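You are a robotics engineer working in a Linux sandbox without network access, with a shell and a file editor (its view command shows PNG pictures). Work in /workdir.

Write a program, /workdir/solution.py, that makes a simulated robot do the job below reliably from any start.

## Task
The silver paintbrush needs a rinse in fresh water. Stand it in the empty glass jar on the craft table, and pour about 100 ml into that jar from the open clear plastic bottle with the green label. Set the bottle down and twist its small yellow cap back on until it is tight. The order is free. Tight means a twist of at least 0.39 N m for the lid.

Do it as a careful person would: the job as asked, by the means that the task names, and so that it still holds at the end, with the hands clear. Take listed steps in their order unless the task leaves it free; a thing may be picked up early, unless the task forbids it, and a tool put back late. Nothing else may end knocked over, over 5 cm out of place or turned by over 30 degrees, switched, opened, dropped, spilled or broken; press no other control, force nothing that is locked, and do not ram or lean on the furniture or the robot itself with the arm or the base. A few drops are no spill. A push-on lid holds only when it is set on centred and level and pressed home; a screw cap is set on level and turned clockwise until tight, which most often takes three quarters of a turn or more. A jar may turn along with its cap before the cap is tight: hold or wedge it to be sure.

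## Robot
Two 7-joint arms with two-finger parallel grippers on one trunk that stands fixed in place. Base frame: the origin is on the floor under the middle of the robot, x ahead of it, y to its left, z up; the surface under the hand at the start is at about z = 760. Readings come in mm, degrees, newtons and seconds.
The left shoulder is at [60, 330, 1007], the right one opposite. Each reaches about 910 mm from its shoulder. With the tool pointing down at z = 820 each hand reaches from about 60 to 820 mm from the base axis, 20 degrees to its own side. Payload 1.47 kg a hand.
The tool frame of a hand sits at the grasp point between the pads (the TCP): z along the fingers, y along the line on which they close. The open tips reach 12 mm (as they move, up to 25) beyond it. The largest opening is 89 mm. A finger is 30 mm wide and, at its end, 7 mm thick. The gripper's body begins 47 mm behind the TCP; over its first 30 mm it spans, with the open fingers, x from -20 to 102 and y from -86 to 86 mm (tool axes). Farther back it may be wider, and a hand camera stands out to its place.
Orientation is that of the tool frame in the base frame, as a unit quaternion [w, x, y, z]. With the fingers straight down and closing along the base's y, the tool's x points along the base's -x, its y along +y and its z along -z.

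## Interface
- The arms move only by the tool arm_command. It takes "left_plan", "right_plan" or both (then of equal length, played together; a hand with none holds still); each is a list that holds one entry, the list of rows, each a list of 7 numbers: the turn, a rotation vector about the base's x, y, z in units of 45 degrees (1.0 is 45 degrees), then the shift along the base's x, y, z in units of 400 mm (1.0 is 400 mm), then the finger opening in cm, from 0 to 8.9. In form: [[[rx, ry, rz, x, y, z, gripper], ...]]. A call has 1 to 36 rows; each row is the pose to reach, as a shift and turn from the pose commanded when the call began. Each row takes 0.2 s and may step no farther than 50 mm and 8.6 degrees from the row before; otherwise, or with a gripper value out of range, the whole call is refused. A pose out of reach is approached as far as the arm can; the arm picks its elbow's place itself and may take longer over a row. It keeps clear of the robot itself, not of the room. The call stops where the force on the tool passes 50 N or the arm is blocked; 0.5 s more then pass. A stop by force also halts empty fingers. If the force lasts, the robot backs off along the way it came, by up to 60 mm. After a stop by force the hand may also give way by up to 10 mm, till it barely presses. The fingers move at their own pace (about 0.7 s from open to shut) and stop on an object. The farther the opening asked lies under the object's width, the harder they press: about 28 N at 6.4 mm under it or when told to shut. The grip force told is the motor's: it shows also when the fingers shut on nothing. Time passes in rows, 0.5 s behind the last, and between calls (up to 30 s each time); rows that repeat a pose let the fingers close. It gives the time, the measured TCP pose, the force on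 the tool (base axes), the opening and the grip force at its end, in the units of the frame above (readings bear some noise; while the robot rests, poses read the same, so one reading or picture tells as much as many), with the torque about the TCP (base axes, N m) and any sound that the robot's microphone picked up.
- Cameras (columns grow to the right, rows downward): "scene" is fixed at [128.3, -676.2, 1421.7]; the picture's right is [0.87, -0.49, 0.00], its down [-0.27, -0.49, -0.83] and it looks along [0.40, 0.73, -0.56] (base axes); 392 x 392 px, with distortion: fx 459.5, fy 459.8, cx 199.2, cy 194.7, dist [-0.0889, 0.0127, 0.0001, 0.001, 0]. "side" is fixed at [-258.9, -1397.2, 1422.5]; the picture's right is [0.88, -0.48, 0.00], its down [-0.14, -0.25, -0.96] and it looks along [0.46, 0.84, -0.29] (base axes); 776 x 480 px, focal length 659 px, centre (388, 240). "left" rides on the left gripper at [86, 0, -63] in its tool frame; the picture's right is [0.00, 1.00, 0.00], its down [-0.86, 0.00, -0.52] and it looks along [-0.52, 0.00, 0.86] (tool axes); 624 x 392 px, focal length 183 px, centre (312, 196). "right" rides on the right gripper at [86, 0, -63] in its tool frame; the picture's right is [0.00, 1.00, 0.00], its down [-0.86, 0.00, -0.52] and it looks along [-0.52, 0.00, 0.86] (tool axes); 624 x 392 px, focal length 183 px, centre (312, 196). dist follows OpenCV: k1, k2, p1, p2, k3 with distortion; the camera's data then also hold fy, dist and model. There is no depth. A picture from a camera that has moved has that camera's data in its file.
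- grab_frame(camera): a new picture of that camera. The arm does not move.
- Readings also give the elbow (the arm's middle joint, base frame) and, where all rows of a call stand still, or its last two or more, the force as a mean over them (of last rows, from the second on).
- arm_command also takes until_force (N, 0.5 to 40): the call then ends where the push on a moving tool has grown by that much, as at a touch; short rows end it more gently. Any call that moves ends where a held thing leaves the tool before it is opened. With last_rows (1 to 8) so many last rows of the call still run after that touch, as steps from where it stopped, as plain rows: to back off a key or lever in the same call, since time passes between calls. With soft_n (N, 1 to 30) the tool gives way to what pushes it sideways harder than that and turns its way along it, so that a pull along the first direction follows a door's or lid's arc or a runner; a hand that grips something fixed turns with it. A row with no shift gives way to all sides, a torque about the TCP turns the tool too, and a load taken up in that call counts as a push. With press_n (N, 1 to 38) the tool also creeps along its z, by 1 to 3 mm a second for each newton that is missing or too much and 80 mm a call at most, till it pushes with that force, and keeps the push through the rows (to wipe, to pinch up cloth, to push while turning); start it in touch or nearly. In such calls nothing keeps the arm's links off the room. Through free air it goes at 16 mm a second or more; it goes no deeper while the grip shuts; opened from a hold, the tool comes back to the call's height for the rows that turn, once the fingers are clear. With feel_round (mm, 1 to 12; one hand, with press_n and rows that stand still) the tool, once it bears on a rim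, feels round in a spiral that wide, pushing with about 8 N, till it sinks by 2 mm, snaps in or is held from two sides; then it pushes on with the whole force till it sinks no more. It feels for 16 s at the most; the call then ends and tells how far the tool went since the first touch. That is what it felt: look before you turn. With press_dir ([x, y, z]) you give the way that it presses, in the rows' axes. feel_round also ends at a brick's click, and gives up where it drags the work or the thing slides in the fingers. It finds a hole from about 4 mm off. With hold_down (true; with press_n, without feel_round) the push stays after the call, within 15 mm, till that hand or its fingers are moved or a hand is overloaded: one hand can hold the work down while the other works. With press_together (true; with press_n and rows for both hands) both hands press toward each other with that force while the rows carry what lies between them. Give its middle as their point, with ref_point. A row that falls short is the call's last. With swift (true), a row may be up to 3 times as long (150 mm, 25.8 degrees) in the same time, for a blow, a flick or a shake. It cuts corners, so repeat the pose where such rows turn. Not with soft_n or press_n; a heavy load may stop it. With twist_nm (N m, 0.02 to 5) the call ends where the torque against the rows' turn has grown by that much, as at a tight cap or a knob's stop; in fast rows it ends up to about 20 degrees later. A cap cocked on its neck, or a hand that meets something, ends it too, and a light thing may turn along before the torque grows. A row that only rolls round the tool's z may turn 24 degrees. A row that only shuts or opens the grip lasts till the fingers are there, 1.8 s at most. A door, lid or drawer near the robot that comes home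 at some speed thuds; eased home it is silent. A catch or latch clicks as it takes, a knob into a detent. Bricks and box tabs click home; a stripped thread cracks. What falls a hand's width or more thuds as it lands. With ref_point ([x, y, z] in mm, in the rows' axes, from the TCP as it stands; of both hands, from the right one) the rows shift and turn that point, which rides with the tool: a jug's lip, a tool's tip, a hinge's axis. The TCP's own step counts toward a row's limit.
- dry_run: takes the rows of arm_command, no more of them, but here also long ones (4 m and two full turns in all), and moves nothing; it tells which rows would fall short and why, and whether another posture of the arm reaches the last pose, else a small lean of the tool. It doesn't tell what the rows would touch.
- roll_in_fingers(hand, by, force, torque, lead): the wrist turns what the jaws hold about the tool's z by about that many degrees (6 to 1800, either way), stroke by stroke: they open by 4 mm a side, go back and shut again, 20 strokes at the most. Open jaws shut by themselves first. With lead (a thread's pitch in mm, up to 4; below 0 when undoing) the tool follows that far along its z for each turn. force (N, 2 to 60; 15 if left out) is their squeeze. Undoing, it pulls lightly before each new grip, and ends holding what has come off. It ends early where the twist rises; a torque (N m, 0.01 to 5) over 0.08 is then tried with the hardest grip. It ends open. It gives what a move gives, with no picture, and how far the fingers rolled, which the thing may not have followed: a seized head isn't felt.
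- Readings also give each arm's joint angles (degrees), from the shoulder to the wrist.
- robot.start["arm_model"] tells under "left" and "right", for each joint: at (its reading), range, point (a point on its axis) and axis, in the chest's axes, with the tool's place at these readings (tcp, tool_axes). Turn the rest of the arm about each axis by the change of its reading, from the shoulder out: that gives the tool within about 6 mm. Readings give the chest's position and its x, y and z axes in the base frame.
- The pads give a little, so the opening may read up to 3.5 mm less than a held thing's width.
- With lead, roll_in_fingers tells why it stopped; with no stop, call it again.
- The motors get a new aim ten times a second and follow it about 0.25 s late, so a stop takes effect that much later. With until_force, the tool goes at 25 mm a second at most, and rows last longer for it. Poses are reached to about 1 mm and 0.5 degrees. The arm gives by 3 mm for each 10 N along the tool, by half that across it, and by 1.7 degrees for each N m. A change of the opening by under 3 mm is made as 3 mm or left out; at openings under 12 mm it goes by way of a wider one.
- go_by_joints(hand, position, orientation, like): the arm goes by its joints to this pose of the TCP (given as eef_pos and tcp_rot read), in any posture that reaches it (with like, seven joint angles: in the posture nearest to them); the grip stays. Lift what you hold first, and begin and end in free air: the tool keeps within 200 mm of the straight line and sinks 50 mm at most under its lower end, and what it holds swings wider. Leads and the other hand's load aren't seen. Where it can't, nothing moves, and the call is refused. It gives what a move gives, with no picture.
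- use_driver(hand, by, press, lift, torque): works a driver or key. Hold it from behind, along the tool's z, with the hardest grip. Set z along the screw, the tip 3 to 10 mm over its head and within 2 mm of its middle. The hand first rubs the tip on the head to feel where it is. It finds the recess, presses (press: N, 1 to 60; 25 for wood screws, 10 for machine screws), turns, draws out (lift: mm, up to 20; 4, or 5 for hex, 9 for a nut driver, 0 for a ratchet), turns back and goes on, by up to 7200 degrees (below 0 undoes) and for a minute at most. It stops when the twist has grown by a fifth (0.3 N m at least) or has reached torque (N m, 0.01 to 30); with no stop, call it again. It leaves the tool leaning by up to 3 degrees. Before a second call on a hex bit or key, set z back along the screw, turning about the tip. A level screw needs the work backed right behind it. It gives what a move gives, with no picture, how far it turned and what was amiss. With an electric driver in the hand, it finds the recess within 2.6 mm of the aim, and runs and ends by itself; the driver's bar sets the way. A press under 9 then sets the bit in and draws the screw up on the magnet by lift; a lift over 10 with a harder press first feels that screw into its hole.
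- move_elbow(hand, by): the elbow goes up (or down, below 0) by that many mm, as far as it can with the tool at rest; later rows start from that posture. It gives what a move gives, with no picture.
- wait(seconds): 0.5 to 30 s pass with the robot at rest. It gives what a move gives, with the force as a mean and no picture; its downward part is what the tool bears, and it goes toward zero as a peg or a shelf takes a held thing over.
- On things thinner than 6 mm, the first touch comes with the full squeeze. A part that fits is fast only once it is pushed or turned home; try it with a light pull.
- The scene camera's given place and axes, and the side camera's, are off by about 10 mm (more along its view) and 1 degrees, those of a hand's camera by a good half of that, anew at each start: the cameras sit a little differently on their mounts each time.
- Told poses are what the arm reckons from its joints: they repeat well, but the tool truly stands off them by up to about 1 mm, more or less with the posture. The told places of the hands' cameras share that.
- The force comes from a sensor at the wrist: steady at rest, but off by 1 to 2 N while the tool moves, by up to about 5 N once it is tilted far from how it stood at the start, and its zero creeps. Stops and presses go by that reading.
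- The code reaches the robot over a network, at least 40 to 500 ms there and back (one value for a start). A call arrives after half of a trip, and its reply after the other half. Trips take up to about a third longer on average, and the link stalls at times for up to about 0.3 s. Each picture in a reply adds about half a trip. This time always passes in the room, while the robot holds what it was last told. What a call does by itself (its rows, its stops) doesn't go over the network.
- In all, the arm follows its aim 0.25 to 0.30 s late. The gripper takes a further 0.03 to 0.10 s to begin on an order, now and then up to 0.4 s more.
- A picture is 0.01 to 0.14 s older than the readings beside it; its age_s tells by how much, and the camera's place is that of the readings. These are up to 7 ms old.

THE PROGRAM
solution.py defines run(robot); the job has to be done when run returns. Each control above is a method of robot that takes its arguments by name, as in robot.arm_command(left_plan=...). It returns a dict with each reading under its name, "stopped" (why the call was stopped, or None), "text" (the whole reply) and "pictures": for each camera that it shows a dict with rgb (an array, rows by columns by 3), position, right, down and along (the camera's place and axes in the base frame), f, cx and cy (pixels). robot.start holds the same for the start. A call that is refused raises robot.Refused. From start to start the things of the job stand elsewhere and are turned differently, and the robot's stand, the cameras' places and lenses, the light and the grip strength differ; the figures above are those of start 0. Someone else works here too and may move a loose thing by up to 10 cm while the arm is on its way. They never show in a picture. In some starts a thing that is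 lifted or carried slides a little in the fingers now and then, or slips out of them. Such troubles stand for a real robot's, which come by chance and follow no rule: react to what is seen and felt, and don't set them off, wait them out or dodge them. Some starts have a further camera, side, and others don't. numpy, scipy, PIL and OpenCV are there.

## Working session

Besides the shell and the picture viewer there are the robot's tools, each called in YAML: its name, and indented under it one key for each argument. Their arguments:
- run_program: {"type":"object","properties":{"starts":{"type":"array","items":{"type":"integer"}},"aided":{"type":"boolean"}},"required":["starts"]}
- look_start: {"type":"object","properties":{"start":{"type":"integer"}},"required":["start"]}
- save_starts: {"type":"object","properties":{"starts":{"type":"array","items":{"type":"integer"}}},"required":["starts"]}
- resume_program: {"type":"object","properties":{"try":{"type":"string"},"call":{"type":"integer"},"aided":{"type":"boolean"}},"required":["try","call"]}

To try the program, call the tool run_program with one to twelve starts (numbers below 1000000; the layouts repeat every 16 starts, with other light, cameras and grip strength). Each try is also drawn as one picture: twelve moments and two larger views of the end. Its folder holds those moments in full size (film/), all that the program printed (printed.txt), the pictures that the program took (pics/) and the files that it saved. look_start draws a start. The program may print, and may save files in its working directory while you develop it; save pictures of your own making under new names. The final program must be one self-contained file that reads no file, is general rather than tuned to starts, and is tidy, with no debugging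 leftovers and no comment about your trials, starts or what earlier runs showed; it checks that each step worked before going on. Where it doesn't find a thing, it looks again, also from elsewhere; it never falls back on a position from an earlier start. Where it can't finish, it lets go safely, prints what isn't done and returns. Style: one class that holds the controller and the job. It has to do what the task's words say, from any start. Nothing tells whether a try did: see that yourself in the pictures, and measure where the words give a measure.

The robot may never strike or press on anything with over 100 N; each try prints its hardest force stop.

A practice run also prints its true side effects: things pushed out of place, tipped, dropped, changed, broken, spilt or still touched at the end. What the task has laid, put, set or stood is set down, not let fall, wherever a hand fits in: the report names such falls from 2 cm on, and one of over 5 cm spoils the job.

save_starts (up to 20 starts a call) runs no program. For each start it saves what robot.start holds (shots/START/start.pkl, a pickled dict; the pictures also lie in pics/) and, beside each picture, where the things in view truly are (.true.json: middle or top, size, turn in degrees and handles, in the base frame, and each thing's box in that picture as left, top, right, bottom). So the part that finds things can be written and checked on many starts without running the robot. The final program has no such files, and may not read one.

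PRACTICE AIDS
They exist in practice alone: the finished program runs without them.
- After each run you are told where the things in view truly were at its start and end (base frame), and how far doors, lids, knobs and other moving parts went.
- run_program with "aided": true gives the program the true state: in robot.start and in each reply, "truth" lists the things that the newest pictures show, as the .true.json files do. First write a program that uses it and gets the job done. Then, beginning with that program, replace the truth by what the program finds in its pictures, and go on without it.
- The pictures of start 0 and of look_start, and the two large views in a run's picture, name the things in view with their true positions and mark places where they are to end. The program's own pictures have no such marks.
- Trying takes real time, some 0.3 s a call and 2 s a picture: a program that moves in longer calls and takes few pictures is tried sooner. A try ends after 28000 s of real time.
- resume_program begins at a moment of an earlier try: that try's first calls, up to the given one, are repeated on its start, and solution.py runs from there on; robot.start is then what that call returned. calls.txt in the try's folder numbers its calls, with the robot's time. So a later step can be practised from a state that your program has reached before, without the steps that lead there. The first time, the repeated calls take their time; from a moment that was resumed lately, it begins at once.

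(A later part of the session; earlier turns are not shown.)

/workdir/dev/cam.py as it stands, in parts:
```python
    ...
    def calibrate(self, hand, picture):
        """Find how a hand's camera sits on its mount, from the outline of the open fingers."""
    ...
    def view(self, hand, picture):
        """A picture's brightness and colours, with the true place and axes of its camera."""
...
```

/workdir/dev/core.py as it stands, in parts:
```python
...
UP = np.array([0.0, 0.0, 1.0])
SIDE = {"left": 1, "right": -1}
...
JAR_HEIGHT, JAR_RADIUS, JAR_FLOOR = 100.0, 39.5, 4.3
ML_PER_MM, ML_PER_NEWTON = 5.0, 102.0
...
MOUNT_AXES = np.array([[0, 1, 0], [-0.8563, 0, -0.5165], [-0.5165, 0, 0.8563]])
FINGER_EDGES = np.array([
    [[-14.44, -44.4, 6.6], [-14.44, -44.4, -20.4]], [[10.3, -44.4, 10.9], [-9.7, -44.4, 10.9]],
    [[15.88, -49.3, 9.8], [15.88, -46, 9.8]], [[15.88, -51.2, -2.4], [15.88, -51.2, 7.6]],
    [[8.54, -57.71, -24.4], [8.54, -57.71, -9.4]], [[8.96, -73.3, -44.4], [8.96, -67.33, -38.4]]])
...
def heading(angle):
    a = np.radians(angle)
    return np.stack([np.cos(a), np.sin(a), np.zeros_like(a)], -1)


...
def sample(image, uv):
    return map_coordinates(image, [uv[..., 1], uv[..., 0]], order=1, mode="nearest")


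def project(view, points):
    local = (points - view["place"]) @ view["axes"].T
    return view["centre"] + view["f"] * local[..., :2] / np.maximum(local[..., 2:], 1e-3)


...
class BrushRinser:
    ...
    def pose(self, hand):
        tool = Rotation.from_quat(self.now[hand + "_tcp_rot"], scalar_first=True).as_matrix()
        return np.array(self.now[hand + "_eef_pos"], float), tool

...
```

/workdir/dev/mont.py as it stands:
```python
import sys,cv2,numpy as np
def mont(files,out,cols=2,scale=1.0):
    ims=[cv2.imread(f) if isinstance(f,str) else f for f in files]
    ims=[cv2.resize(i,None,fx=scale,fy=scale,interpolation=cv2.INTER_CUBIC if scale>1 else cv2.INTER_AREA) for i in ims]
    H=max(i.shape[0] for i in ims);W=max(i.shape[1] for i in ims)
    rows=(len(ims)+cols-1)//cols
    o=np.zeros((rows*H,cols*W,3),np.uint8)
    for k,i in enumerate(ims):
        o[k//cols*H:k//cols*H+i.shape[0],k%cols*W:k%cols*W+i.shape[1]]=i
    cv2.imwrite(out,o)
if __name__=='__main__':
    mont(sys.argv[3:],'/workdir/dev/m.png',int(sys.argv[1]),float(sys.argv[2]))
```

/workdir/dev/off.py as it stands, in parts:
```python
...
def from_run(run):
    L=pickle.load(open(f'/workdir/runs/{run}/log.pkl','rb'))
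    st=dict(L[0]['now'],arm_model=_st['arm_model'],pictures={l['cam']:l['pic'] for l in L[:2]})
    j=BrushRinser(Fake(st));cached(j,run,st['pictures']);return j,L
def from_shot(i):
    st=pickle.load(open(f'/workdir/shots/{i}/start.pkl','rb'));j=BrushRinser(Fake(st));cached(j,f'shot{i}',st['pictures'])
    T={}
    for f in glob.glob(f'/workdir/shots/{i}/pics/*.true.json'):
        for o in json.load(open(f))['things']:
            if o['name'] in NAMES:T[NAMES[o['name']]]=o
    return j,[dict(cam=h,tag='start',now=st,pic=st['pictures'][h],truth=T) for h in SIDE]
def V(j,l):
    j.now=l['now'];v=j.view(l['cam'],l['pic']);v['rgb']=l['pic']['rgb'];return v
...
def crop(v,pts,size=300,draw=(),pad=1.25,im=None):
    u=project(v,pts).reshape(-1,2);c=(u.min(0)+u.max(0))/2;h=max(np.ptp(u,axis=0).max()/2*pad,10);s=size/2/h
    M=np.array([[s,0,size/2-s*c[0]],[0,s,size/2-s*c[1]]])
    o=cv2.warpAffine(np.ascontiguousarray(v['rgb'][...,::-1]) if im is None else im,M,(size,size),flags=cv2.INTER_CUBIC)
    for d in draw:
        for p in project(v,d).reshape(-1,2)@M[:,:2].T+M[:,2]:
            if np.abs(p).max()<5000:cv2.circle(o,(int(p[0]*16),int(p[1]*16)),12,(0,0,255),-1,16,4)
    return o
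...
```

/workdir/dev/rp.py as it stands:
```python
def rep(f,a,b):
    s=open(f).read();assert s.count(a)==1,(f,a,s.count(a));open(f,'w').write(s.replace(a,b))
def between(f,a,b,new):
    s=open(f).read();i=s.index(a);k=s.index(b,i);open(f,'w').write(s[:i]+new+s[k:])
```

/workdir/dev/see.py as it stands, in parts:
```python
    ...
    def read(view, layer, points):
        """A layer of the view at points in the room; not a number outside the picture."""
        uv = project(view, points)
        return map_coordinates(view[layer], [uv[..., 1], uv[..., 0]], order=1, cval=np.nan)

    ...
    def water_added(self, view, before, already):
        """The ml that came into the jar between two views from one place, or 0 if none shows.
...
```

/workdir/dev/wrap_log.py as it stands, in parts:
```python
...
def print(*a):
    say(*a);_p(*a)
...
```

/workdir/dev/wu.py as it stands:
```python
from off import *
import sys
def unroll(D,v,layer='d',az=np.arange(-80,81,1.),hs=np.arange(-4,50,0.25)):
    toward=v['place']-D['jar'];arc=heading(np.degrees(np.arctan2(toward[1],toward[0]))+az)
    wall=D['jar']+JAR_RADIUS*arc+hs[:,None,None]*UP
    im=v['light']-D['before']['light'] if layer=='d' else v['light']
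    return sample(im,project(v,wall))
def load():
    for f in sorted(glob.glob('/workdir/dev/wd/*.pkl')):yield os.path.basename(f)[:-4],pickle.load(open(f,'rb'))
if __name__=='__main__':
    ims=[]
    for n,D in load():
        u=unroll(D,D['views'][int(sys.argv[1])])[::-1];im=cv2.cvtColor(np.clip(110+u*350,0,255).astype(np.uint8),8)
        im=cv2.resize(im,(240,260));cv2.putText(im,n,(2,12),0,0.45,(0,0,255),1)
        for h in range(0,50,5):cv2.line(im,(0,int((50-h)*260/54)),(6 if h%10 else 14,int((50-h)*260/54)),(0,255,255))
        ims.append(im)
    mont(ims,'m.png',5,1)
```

View /workdir/dev/m.png

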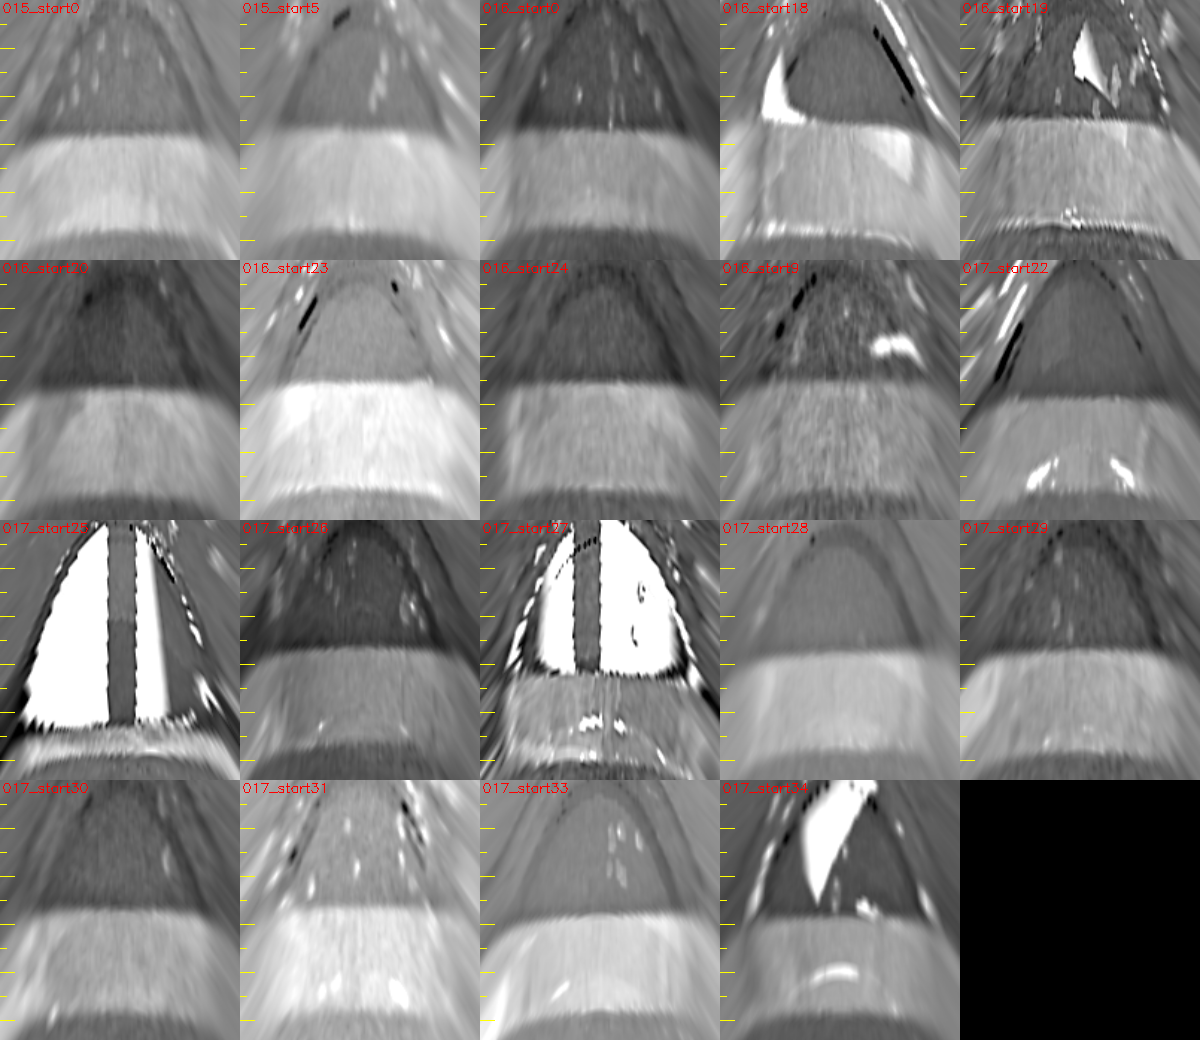

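```bash
cd /workdir/dev; cat > wu2.py <<'E'
from wu import *
ims=[]
for n,D in load():
    for k,layer in ((-1,'p'),(-6,'d')):
        u=unroll(D,D['views'][k],layer,np.arange(-55,56,1.),np.arange(-4,36,.25))[::-1]
        u=u-np.median(u[-12:]);im=cv2.cvtColor(np.clip(90+u*350,0,255).astype(np.uint8),8)
        im=cv2.resize(im,(150,200));cv2.putText(im,n[2:].replace('start','')+layer,(2,12),0,0.45,(0,0,255),1);ims.append(im)
mont(ims,'m.png',8,1)
E
python wu2.py
```

```text
(no output)
```

View /workdir/dev/m.png

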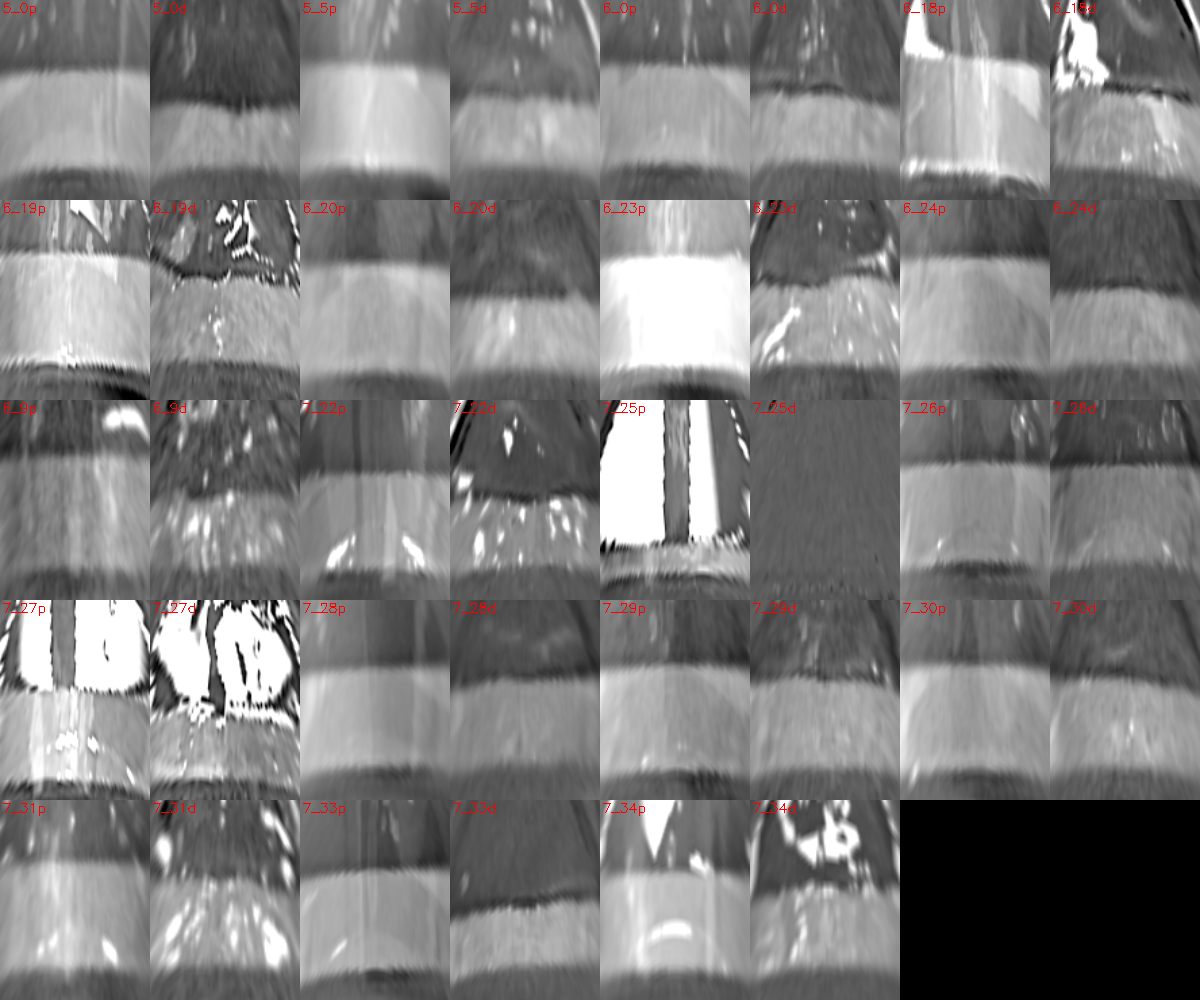

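```bash
cd /workdir/dev; cat > wu3.py <<'E'
from wu import *
def est(D,view,already=0,dbg=False):
    before=D['before'];jar=D['jar']
    toward = view["place"] - jar
    arc = heading(np.degrees(np.arctan2(toward[1], toward[0])) + np.arange(-46, 47, 2))
    heights = np.arange(-8, 60, 0.25)
    wall = jar + JAR_RADIUS * arc + heights[:, None, None] * UP
    change = sample(gaussian_filter(view["light"] - before["light"], 0.6), project(view, wall))
    change -= np.median(change[heights < -2])
    lit = np.cumsum(np.interp(change, [0.03, 0.11, 0.4, 0.55], [-1.5, 1, 1, -0.7]).mean(1))
    low = np.argmin(np.where(np.abs(heights - 3 - already / ML_PER_MM) < 4.5, lit, np.inf))
    high = low + lit[low:].argmax()
    if dbg:return heights[low],heights[high],np.median(change[low:high+1]),np.median(change[high+6:high+30]),(lit[high]-lit[low])/max(high-low,1)
    return ML_PER_MM*(heights[high]-heights[low])
if __name__=='__main__':
  j,_=from_shot(0)
  for n,D in load():
    j.at['jar']=D['jar']
    print(n[2:].replace('start',''),*[round(est(D,v)) for v in D['views']],'| old',round(j.water_added(D['views'][-1],D['before'],0)),np.array(est(D,D['views'][-1],dbg=True)))
E
python wu3.py
```

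```text
5_0 0 0 0 0 0 36 46 46 52 71 70 61 78 81 91 99 102 | old 94 [ 1.   21.5   0.19 -0.02  0.97]
5_5 0 0 0 0 0 16 215 56 58 62 89 79 125 89 114 132 112 | old 101 [ 0.75 23.25  0.22  0.02  0.97]
6_0 0 0 0 0 0 0 0 48 55 58 62 74 76 75 82 106 105 | old 96 [ 1.75 22.75  0.2  -0.01  0.97]
6_18 0 26 44 60 50 55 52 72 69 98 79 80 110 96 100 116 121 | old 114 [ 0.   24.25  0.2  -0.01  0.96]
6_19 0 14 21 36 45 51 50 61 62 68 78 85 86 88 95 106 115 | old 106 [ 2.25 25.25  0.21  0.01  0.97]
6_20 0 0 0 0 45 60 52 58 62 68 76 80 82 85 92 112 116 | old 108 [ 0.   23.25  0.24 -0.01  0.96]
6_23 0 0 0 34 40 46 46 55 65 72 69 84 84 96 102 105 116 | old 108 [ 1.5  24.75  0.24 -0.01  0.98]
6_24 0 0 0 20 24 30 48 54 58 69 71 74 76 80 92 102 112 | old 108 [ 1.5  24.    0.18 -0.05  0.97]
6_9 0 0 0 0 0 31 35 35 52 58 58 68 78 86 98 106 111 | old 112 [ 1.75 24.    0.14 -0.03  0.9 ]
7_22 0 0 0 0 32 35 40 51 61 64 62 66 71 84 89 96 94 | old 92 [ 1.5  20.25  0.13 -0.05  0.89]
7_25 0 0 0 0 0 0 0 0 0 0 0 0 0 0 26 38 38 | old 104 [0.5  8.   0.16 0.55 0.71]
7_26 46 51 60 64 61 75 78 88 95 89 101 91 102 94 104 95 99 | old 94 [ 3.   22.75  0.16 -0.05  0.91]
7_27 0 0 0 0 0 35 35 35 56 50 65 78 86 88 100 96 96 | old 184 [-0.75 18.5   0.15  0.61  0.76]
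7_28 0 0 0 21 31 40 42 46 52 61 71 80 85 85 99 98 100 | old 96 [ 1.75 21.75  0.16 -0.03  0.95]
7_29 22 26 36 42 50 46 54 52 65 80 81 91 89 96 101 109 109 | old 101 [ 0.75 22.5   0.19 -0.03  0.97]
7_30 34 45 49 54 56 59 65 69 74 75 85 92 98 96 106 112 109 | old 102 [ 0.75 22.5   0.18 -0.04  0.97]
7_31 0 28 34 41 44 46 59 60 69 79 76 91 95 100 104 110 108 | old 102 [ 1.5  23.    0.17 -0.04  0.94]
7_33 0 0 0 0 0 24 32 44 51 52 52 61 74 90 98 104 102 | old 96 [ 1.   21.5   0.19 -0.04  0.95]
7_34 0 0 0 0 62 46 49 54 51 58 70 81 89 96 101 102 102 | old 95 [ 0.75 21.25  0.19 -0.04  0.96]
```

```bash
cd /workdir/dev; python - <<'E'
from rp import *
between('wu3.py','    lit = np.cumsum','    high =','''    near_low = np.abs(heights - 3 - already / ML_PER_MM) < 4.5
    glow = np.clip(np.median(change[near_low], 1).max(), 0.12, 0.24)
    lit = np.cumsum(np.interp(change, [0.35 * glow, 0.7 * glow, glow + 0.15, glow + 0.3], [-1.5, 1, 1, -0.7]).mean(1))
    low = np.argmin(np.where(near_low, lit, np.inf))
''')
E
python wu3.py
```

```text
5_0 0 0 0 0 0 31 40 40 48 66 66 55 71 75 86 92 96 | old 94 [ 1.75 21.    0.19 -0.02  0.95]
5_5 0 0 0 0 0 284 35 40 44 51 64 69 75 78 91 105 105 | old 101 [ 1.5  22.5   0.22  0.03  0.96]
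6_0 0 0 0 0 0 0 11 39 46 50 55 66 69 68 75 98 99 | old 96 [ 2.5  22.25  0.21 -0.01  0.96]
6_18 0 19 25 42 44 48 45 62 64 75 72 74 86 89 94 109 118 | old 114 [ 0.5  24.    0.2  -0.01  0.93]
6_19 0 9 18 30 41 45 46 56 59 64 74 81 81 82 90 104 110 | old 106 [ 2.75 24.75  0.21  0.    0.94]
6_20 0 0 0 14 29 42 42 46 52 60 68 72 74 75 84 102 110 | old 108 [ 0.75 22.75  0.24 -0.01  0.93]
6_23 0 0 0 26 32 38 41 50 60 65 64 79 76 91 96 101 111 | old 108 [ 2.   24.25  0.24 -0.01  0.97]
6_24 0 0 0 19 19 24 42 50 52 64 68 70 71 76 89 101 109 | old 108 [ 2.   23.75  0.18 -0.05  0.96]
6_9 0 0 0 0 15 29 31 31 49 54 55 65 75 81 95 106 111 | old 112 [ 1.75 24.    0.14 -0.03  0.91]
7_22 0 0 0 0 29 32 40 49 58 61 58 64 69 80 86 92 91 | old 92 [ 1.75 20.    0.13 -0.05  0.85]
7_25 0 0 0 0 0 0 0 0 0 0 0 0 0 0 19 32 19 | old 104 [1.   4.75 0.19 0.23 0.7 ]
7_26 44 51 59 61 60 74 76 86 94 89 38 91 98 92 30 96 96 | old 94 [ 3.25 22.5   0.16 -0.05  0.85]
7_27 0 0 0 0 0 22 26 26 44 35 60 72 82 82 96 88 76 | old 184 [-0.25 15.    0.16  0.24  0.16]
7_28 0 0 0 21 28 36 40 46 50 60 69 80 85 84 94 96 98 | old 96 [ 2.   21.5   0.16 -0.03  0.95]
7_29 18 20 30 36 45 40 49 48 59 74 76 86 85 90 98 105 105 | old 101 [ 1.25 22.25  0.19 -0.03  0.96]
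7_30 24 35 39 48 48 51 58 61 65 66 78 85 90 89 99 106 105 | old 102 [ 1.25 22.25  0.18 -0.04  0.96]
7_31 0 20 28 34 35 39 51 51 61 71 71 82 90 94 98 102 101 | old 102 [ 2.25 22.5   0.17 -0.04  0.92]
7_33 0 0 0 0 0 19 28 38 46 48 46 56 69 84 91 98 96 | old 96 [ 1.75 21.    0.19 -0.04  0.95]
7_34 0 0 0 0 31 39 41 46 45 51 64 74 82 89 95 98 96 | old 95 [ 1.5  20.75  0.19 -0.04  0.95]
```

```bash
cd /workdir/dev; cat > wu4.py <<'E'
from wu import *
ims=[];DD=dict(load())
for n,k in (('015_start5',5),('015_start5',6),('015_start5',12),('017_start26',10),('017_start26',14),('017_start27',9),('017_start27',16),('017_start25',16)):
    D=DD[n];hs=np.arange(-8,60,.25);u=unroll(D,D['views'][k],'d',np.arange(-46,47,1.),hs)
    b=np.median(u[hs<-2]);u=u-b
    im=cv2.resize(cv2.cvtColor(np.clip(90+u[::-1]*350,0,255).astype(np.uint8),8),(300,408))
    for q,col in((20,(0,255,0)),(50,(0,0,255))):
        p=np.percentile(u,q,axis=1);cv2.polylines(im,[np.c_[60+p*400,(60-hs)*6].astype(np.int32)],False,col,1,16)
    for x in (60,100,140,180):cv2.line(im,(x,0),(x,408),(255,200,0),1)
    cv2.putText(im,f'{n} {k} {b:.2f}',(2,12),0,0.45,(0,0,255),1);ims.append(im)
mont(ims,'m.png',4,1)
E
python wu4.py
```

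```text
(no output)
```

View /workdir/dev/m.png

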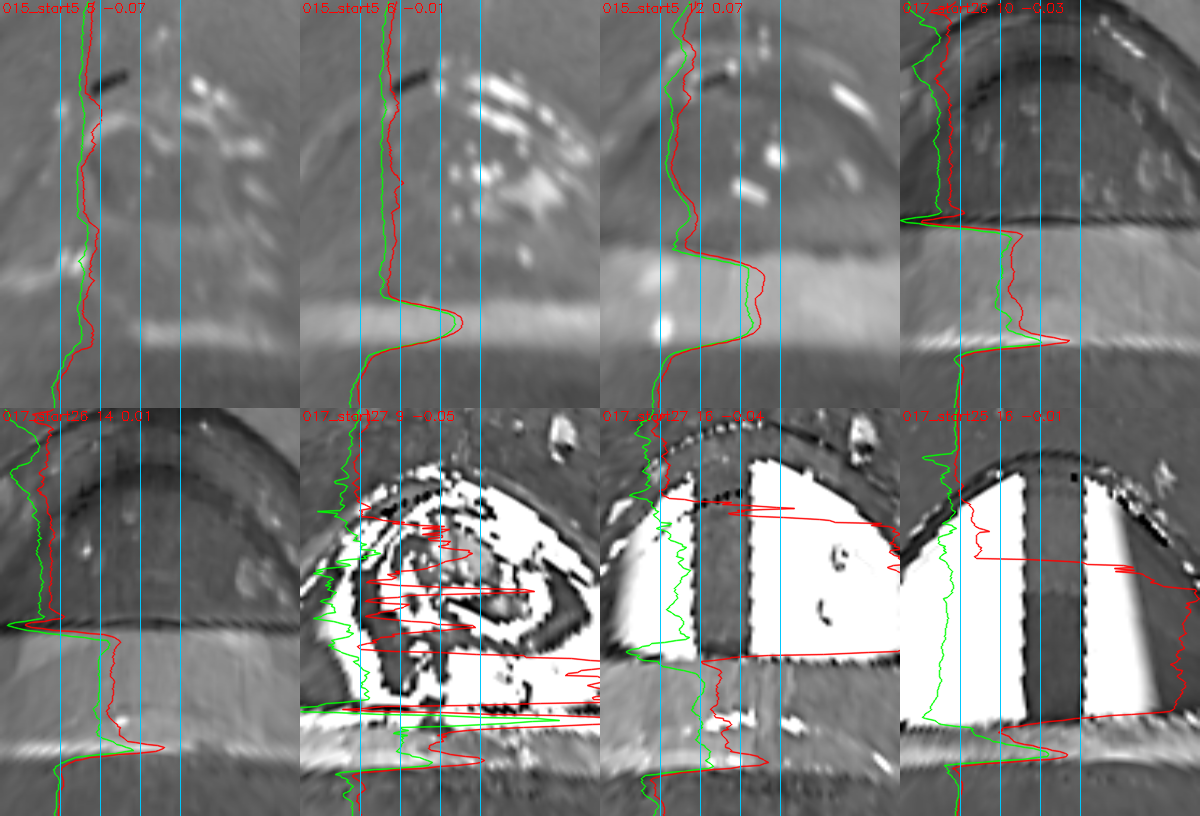

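```bash
cd /workdir/dev; python - <<'E'
from rp import *
between('wu3.py','    heights = np.arange','    if dbg','''    heights = np.arange(-6, 80, 0.25)
    wall = jar + JAR_RADIUS * arc + heights[:, None, None] * UP
    change = sample(gaussian_filter(view["light"] - before["light"], 0.6), project(view, wall))
    shade = np.percentile(change, 20, axis=1)
    shade -= np.median(shade)
    lit = np.cumsum(np.interp(shade, [0.04, 0.11, 0.35, 0.45], [-1, 1, 1, -1]))
    low = np.argmin(np.where(np.abs(heights - 3 - already / ML_PER_MM) < 4.5, lit, np.inf))
    high = low + lit[low:].argmax()
    change=shade
''')
E
python wu3.py
```

```text
5_0 0 0 0 0 0 34 41 45 50 70 69 60 75 78 91 95 100 | old 94 [ 1.25 21.25  0.18 -0.03  0.99]
5_5 0 0 0 0 0 0 32 35 42 48 59 65 70 78 84 99 101 | old 101 [ 2.   22.25  0.14 -0.06  0.96]
6_0 0 0 0 0 0 0 0 40 49 50 58 66 70 69 78 99 102 | old 96 [ 2.   22.5   0.19 -0.02  0.98]
6_18 0 19 28 38 44 48 48 65 65 74 71 75 88 91 92 109 118 | old 114 [ 0.5  24.    0.16 -0.03  0.99]
6_19 0 0 11 29 40 44 45 56 59 64 74 81 80 78 90 101 110 | old 106 [ 2.75 24.75  0.16 -0.03  0.99]
6_20 0 0 0 0 26 44 46 49 54 62 69 75 76 80 88 104 109 | old 108 [ 0.75 22.5   0.2  -0.05  0.99]
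6_23 0 0 0 29 36 41 45 54 61 69 68 81 81 94 100 105 115 | old 108 [ 1.5  24.5   0.22 -0.03  0.98]
6_24 0 0 0 16 21 29 48 52 55 68 68 72 69 79 92 104 111 | old 108 [ 1.75 24.    0.18 -0.04  0.98]
6_9 0 0 0 0 0 29 32 32 51 58 56 65 75 85 98 105 110 | old 112 [ 2.   24.    0.13 -0.03  0.98]
7_22 0 0 0 0 29 35 40 45 60 62 60 64 70 81 86 92 92 | old 92 [ 1.75 20.25  0.13 -0.05  0.96]
7_25 0 0 0 0 0 0 0 0 0 0 0 0 0 0 15 29 29 | old 104 [ 0.75  6.5   0.12 -0.05  0.81]
7_26 46 54 60 64 62 71 74 84 89 92 98 92 99 95 100 96 98 | old 94 [ 3.   22.5   0.14 -0.05  0.97]
7_27 0 0 0 0 0 25 29 22 45 49 62 71 82 85 96 89 90 | old 184 [-0.75 17.25  0.11  0.05  0.81]
7_28 0 0 0 20 31 40 42 50 55 64 72 81 88 88 100 99 99 | old 96 [ 1.75 21.5   0.16 -0.03  0.96]
7_29 0 19 32 41 49 44 51 52 62 78 76 88 88 92 99 105 108 | old 101 [ 1.   22.5   0.18 -0.03  0.98]
7_30 24 36 42 51 51 55 61 66 71 70 81 85 95 92 102 110 108 | old 102 [ 1.   22.5   0.17 -0.04  0.98]
7_31 0 18 28 38 41 44 58 56 66 75 74 88 94 98 101 108 105 | old 102 [ 1.75 22.75  0.16 -0.04  0.97]
7_33 0 0 0 0 0 16 24 39 48 48 51 59 72 85 92 100 99 | old 96 [ 1.25 21.    0.18 -0.03  0.98]
7_34 0 0 0 0 32 42 48 50 46 55 68 78 88 91 98 100 100 | old 95 [ 1.   21.    0.18 -0.04  0.98]
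```

```bash
cd /workdir/dev; python - <<'E'
from rp import *
between('see.py','''        Water lights up the near wall''','    def shows_open_side','''        Water lights up the near wall evenly, from the former level to the present one, while
        its surface is dark or mirrors a light in patches.
        """
        toward = view["place"] - self.at["jar"]
        arc = heading(np.degrees(np.arctan2(toward[1], toward[0])) + np.arange(-46, 47, 2))
        heights = np.arange(-6, 80, 0.25)
        wall = self.at["jar"] + JAR_RADIUS * arc + heights[:, None, None] * UP
        change = sample(gaussian_filter(view["light"] - before["light"], 0.6), project(view, wall))
        shade = np.percentile(change, 20, axis=1)
        lit = np.cumsum(np.interp(shade - np.median(shade), [0.03, 0.1, 0.35, 0.45], [-1, 1, 1, -1]))
        former = np.abs(heights - JAR_FLOOR - already / ML_PER_MM + 1.5) < 4.5
        low = np.argmin(np.where(former, lit, np.inf))
        return max(ML_PER_MM * (heights[low + lit[low:].argmax()] - heights[low]) - 4, 0)

''')
E
cat > cv.py <<'E'
from off import *
import sys
ims=[]
for a in sys.argv[1:]:
    i,h=a.split(':');j,L=from_shot(int(i));l=L[h=='right'];v=V(j,l);p,R=j.pose(h);print(a,j.mount_error[h])
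    E=FINGER_EDGES;P=(E[:,:1]+np.linspace(0,1,8)[:,None]*(E[:,1:]-E[:,:1])).reshape(-1,3)
    for s in (1,-1):
        W=p+(P*[1,s,1])@R.T;ims.append(crop(v,W,400,[W],1.3))
mont(ims,'m.png',4 if len(ims)>2 else 2,1)
E
python cv.py 27:right 27:left; grep -A1 "LOOK.* right" ../runs/017_start27/out.txt | grep fit | cut -c1-80 | head -20; python - <<'E'
import glob,numpy as np
np.set_printoptions(precision=1,suppress=True)
a=np.concatenate([np.load(f) for f in glob.glob('/workdir/dev/cal/shot*.npy')]);print(a.std(0),np.abs(a).max(0))
E
```

```text
27:right [  1.2   -0.03 -14.83   0.15   0.04  -0.2 ]
27:left [ 5.59 -4.56 -0.09  0.08 -0.   -0.18]
     fit bottle [547.4 -75.4] [62.] err [-2.6  7.6]
     fit bottle [547.  -74.4] [118.] err [-3.   8.6]
     fit cap [395.8 118.6] [52.] err [-4.2 -1.4]
     fit cap [395.6 117.6] [46.] err [-4.4 -2.4]
     fit bottle [542.6 -83.8] [69.] err [-4.4 -3.8]
     fit bottle [542.6 -83.2] [65.] err [-4.4 -3.2]
     fit bottle [537.6 -86. ] [62.] err [-4.4 -5. ]
     fit cap [392.6 118.6] [54.] err [-3.4 -1.4]
     fit cap [392.4 117.6] [49.] err [-3.6 -2.4]
     fit bottle [538.2 -84. ] [103.] err [-3.8 -1. ]
     fit bottle [538.2 -84. ] [104.] err [-3.8 -1. ]
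     fit bottle [534.6 -86. ] [58.] err [-3.4 -2. ]
     fit capped [534.8 -87.1] [70.] err [-3.2 -3.1]
     fit capped [535.  -87.3] [69.] err [-3.  -3.3]
     fit brush [ 675.2 -102.3  762. ] [ 2.3 99.6  8.7] [93.4]
     fit brush [ 673.2 -102.9  762. ] [ 2.3 99.6  8.7] [87.6]
[4.2 3.3 5.6 0.3 0.3 0.3] [12.2  9.1 14.8  0.7  0.6  0.8]
```

View /workdir/dev/m.png

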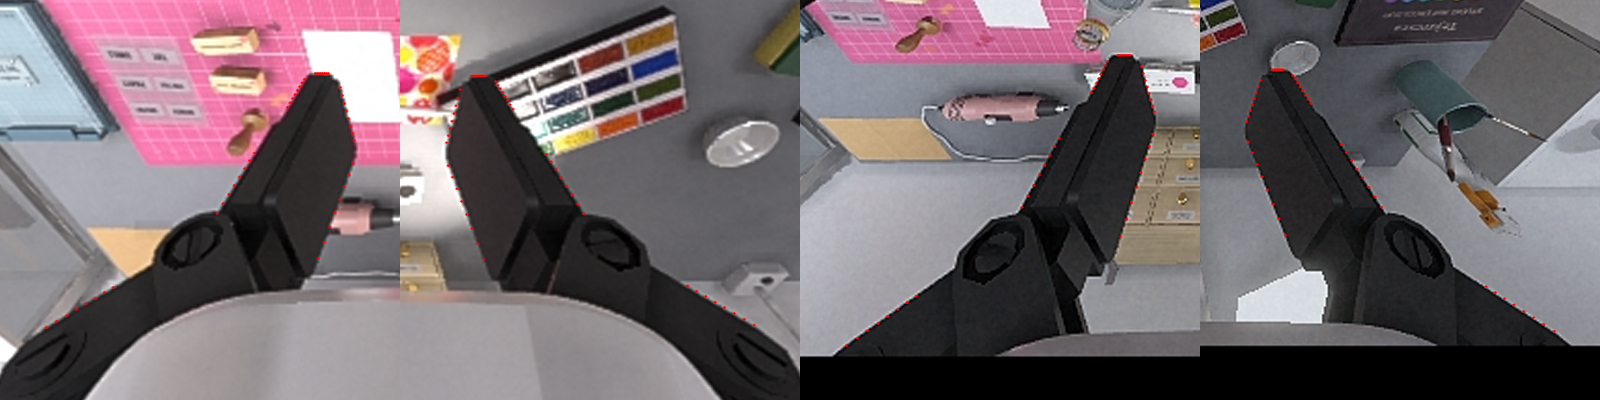

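```bash
cd /workdir/dev; cat > cv2_.py <<'E'
from off import *
import sys
for run in sys.argv[1:]:
    j,L=from_run(run)
    for h in SIDE:
        P=[(i,l) for i,l in enumerate(L) if l['cam']==h and l['now'][h+'_gripper_width']>88 and 'gauge' not in l['tag']][:5]
        for i,l in P:
            j.calibrate(h,l['pic']);print(run,h,i,j.mount_error[h])
        pic=dict(P[0][1]['pic'],rgb=np.max([l['pic']['rgb'] for i,l in P[:3]],0));j.calibrate(h,pic);print('   max',j.mount_error[h])
E
python cv2_.py 017_start27 017_start30
```

```text
017_start27 left 0 [ 5.59 -4.56 -0.09  0.08 -0.   -0.18]
017_start27 left 6 [ 5.53 -4.48 -0.14  0.04  0.02 -0.2 ]
017_start27 left 7 [ 5.45 -4.6  -0.16 -0.01 -0.03 -0.15]
017_start27 left 9 [ 5.47 -4.57 -0.13  0.02 -0.01 -0.16]
017_start27 left 31 [ 5.46 -4.5  -0.16 -0.    0.01 -0.17]
   max [ 5.56 -4.6  -0.13  0.05 -0.02 -0.18]
017_start27 right 1 [  1.2   -0.03 -14.83   0.15   0.04  -0.2 ]
017_start27 right 2 [  0.87  -0.1  -15.21  -0.02   0.09   0.02]
017_start27 right 3 [  1.52  -0.06 -14.59   0.5    0.03  -0.17]
017_start27 right 32 [  1.31  -0.4  -14.76   0.24  -0.1   -0.1 ]
017_start27 right 37 [  1.67  -0.44 -14.99   0.34  -0.11  -0.09]
   max [  1.09  -0.23 -14.77   0.14  -0.02  -0.13]
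017_start30 left 0 [-0.95  4.93 -3.71  0.51  0.2   0.05]
017_start30 left 6 [-0.84  4.42 -3.71  0.54  0.02  0.2 ]
017_start30 left 7 [-0.89  4.24 -3.78  0.46 -0.05  0.23]
017_start30 left 9 [-0.88  4.29 -3.76  0.48 -0.03  0.22]
017_start30 left 39 [-0.87  4.25 -3.76  0.49 -0.04  0.22]
   max [-0.98  4.4  -3.84  0.4   0.01  0.18]
017_start30 right 1 [-6.95 -3.79 -1.9  -0.17 -0.08  0.48]
017_start30 right 2 [-7.04 -3.58 -2.03 -0.24  0.02  0.48]
017_start30 right 3 [-7.01 -3.63 -2.06 -0.24  0.    0.49]
017_start30 right 44 [-7.   -3.97 -1.95 -0.22 -0.15  0.52]
017_start30 right 56 [-6.95 -3.92 -1.91 -0.18 -0.13  0.52]
   max [-6.93 -3.89 -1.86 -0.14 -0.12  0.5 ]
```

```bash
cd /workdir/dev; cat > cfit.py <<'E'
from off import *
import sys,re
def obs(run):
    j,L=from_run(run);O={h:[] for h in SIDE}
    txt=open(f'/workdir/runs/{run}/out.txt').read()
    for m in re.finditer(r'LOOK (\d+) (\w+) confirm\S*\n\s+fit (cap|bottle|capped) \[\s*(\S+)\s+(\S+)\s*\] \[\s*(\d+)',txt):
        i,h,k=int(m[1]),m[2],m[3];l=L[i];z={'cap':766,'bottle':958,'capped':970}[k]
        e=np.array([float(m[4]),float(m[5]),z]);t=np.r_[l['truth']['cap' if k=='cap' else 'bottle']['centre'][:2],z]
        if np.linalg.norm(e-t)>12 or l['truth']['bottle']['tilt']>0:continue
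        O[h].append((i,k,l['pic'],e,t))
    return j,O
def cam(j,h,pic,e):
    told=np.array([pic['right'],pic['down'],pic['along']])
    return dict(place=pic['position']+j.camera_shift[h]+told.T@MOUNT_AXES@e[:3],axes=Rotation.from_rotvec(e[3:6],degrees=True).as_matrix()@told,f=pic['f'],centre=np.array([pic['cx'],pic['cy']])-.5)
if __name__=='__main__':
  for run in sys.argv[1:]:
    j,O=obs(run)
    for h in SIDE:
        if len(O[h])<2:continue
        e0=j.mount_error[h]
        print(run,h,'f',O[h][0][2]['f'],'cal',e0,'shift',j.camera_shift[h])
        print('    ',*[f"{k}{(np.array([pic['right'],pic['down'],pic['along']]).T@MOUNT_AXES).T@(e-t)}" for i,k,pic,e,t in O[h]][:9])
E
python cfit.py 017_start27 017_start30 017_start33 016_start9| sed 's/\(\.[0-9]\)[0-9]/\1/g'
```

```text
017_start27 right f 183.4 cal [  1.2   -0.0 -14.8   0.1   0.0  -0.2 ] shift [-4.2  -0.0  4.8 ]
     bottle[ 0.8 -2.5  7.5] bottle[ 1.   -2.9  8.5] cap[-2.4 -3.6 -0.0] cap[-3.4 -3.6 -0.  ] bottle[-4.8 -3.2 -0.  ] bottle[-4.2 -3.4 -0.  ] bottle[-5.9 -2.9 -0.  ] cap[-2.2 -2.9  0.  ] cap[-3.2 -2.8  0.  ]
017_start30 left f 183.4 cal [-0.9  4.9 -3.7  0.5  0.2   0.0] shift [ 0.5   0.0 -0.2 ]
     cap[ 2.0  0.3 -0.9] cap[-0.5  -0.1  0.2] bottle[-0.7  0.2  0.3] cap[ 1.2  0.5 -0.5] cap[-0.5  1.1  0.2] bottle[0.  0.4 0. ] bottle[-0.7  0.4   0.3] bottle[-0.5  0.4   0.2] capped[-0.1  0.9  0.  ]
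017_start30 right f 183.4 cal [-6.9 -3.7 -1.9  -0.1 -0.0  0.4] shift [ 0.7  -1.2  0.2 ]
     bottle[-0.0 -0.2  -0.3] bottle[ 0.2 -1.4  2.2]
017_start33 right f 183.4 cal [ 6.1 -2.0 -5.6 -0.0 -0.2 -0.0] shift [ 0.2 -1.1  0.0]
     bottle[0.0 0.3 0.5] bottle[0.0 0.2 0.1] cap[ 1.   0.2 -0. ] cap[ 0.4 -0.4 -0. ] bottle[ 1.2  0.8 -0. ] cap[0.7 0.0 0.  ] cap[ 0.0 -0.7  0.  ] bottle[1.0 0.2 0.  ] bottle[1.0 0.2 0.  ]
016_start9 left f 183.4 cal [-7.3 -2.6 -0.6 -0.1   0.5  0.6] shift [-0.2  0.1 -0.2]
     bottle[-0.1 -0.6  -1.3] bottle[-0.1  0.4  -0.9] bottle[-0.2 -0.5 -1.7] bottle[-0.0  0.5 -0.4]
016_start9 right f 183.4 cal [-0.6 -3.2  1.2 -0.4 -0.4 -0.3] shift [-0.9  0.  -0.2]
     bottle[-0.0  1.2  -0.4 ] cap[-0.2 -0.8  0.  ] cap[ 0.2  -0.3  0.  ] bottle[ 0.6 -0.3  0.  ] bottle[ 0.4 -0.4  0.  ] bottle[ 0.2 -0.0  0.  ] capped[-1.3 -0.1  0.  ] capped[-1.5  0.1   0.  ] capped[-0.2 -0.5 -0.  ]
```

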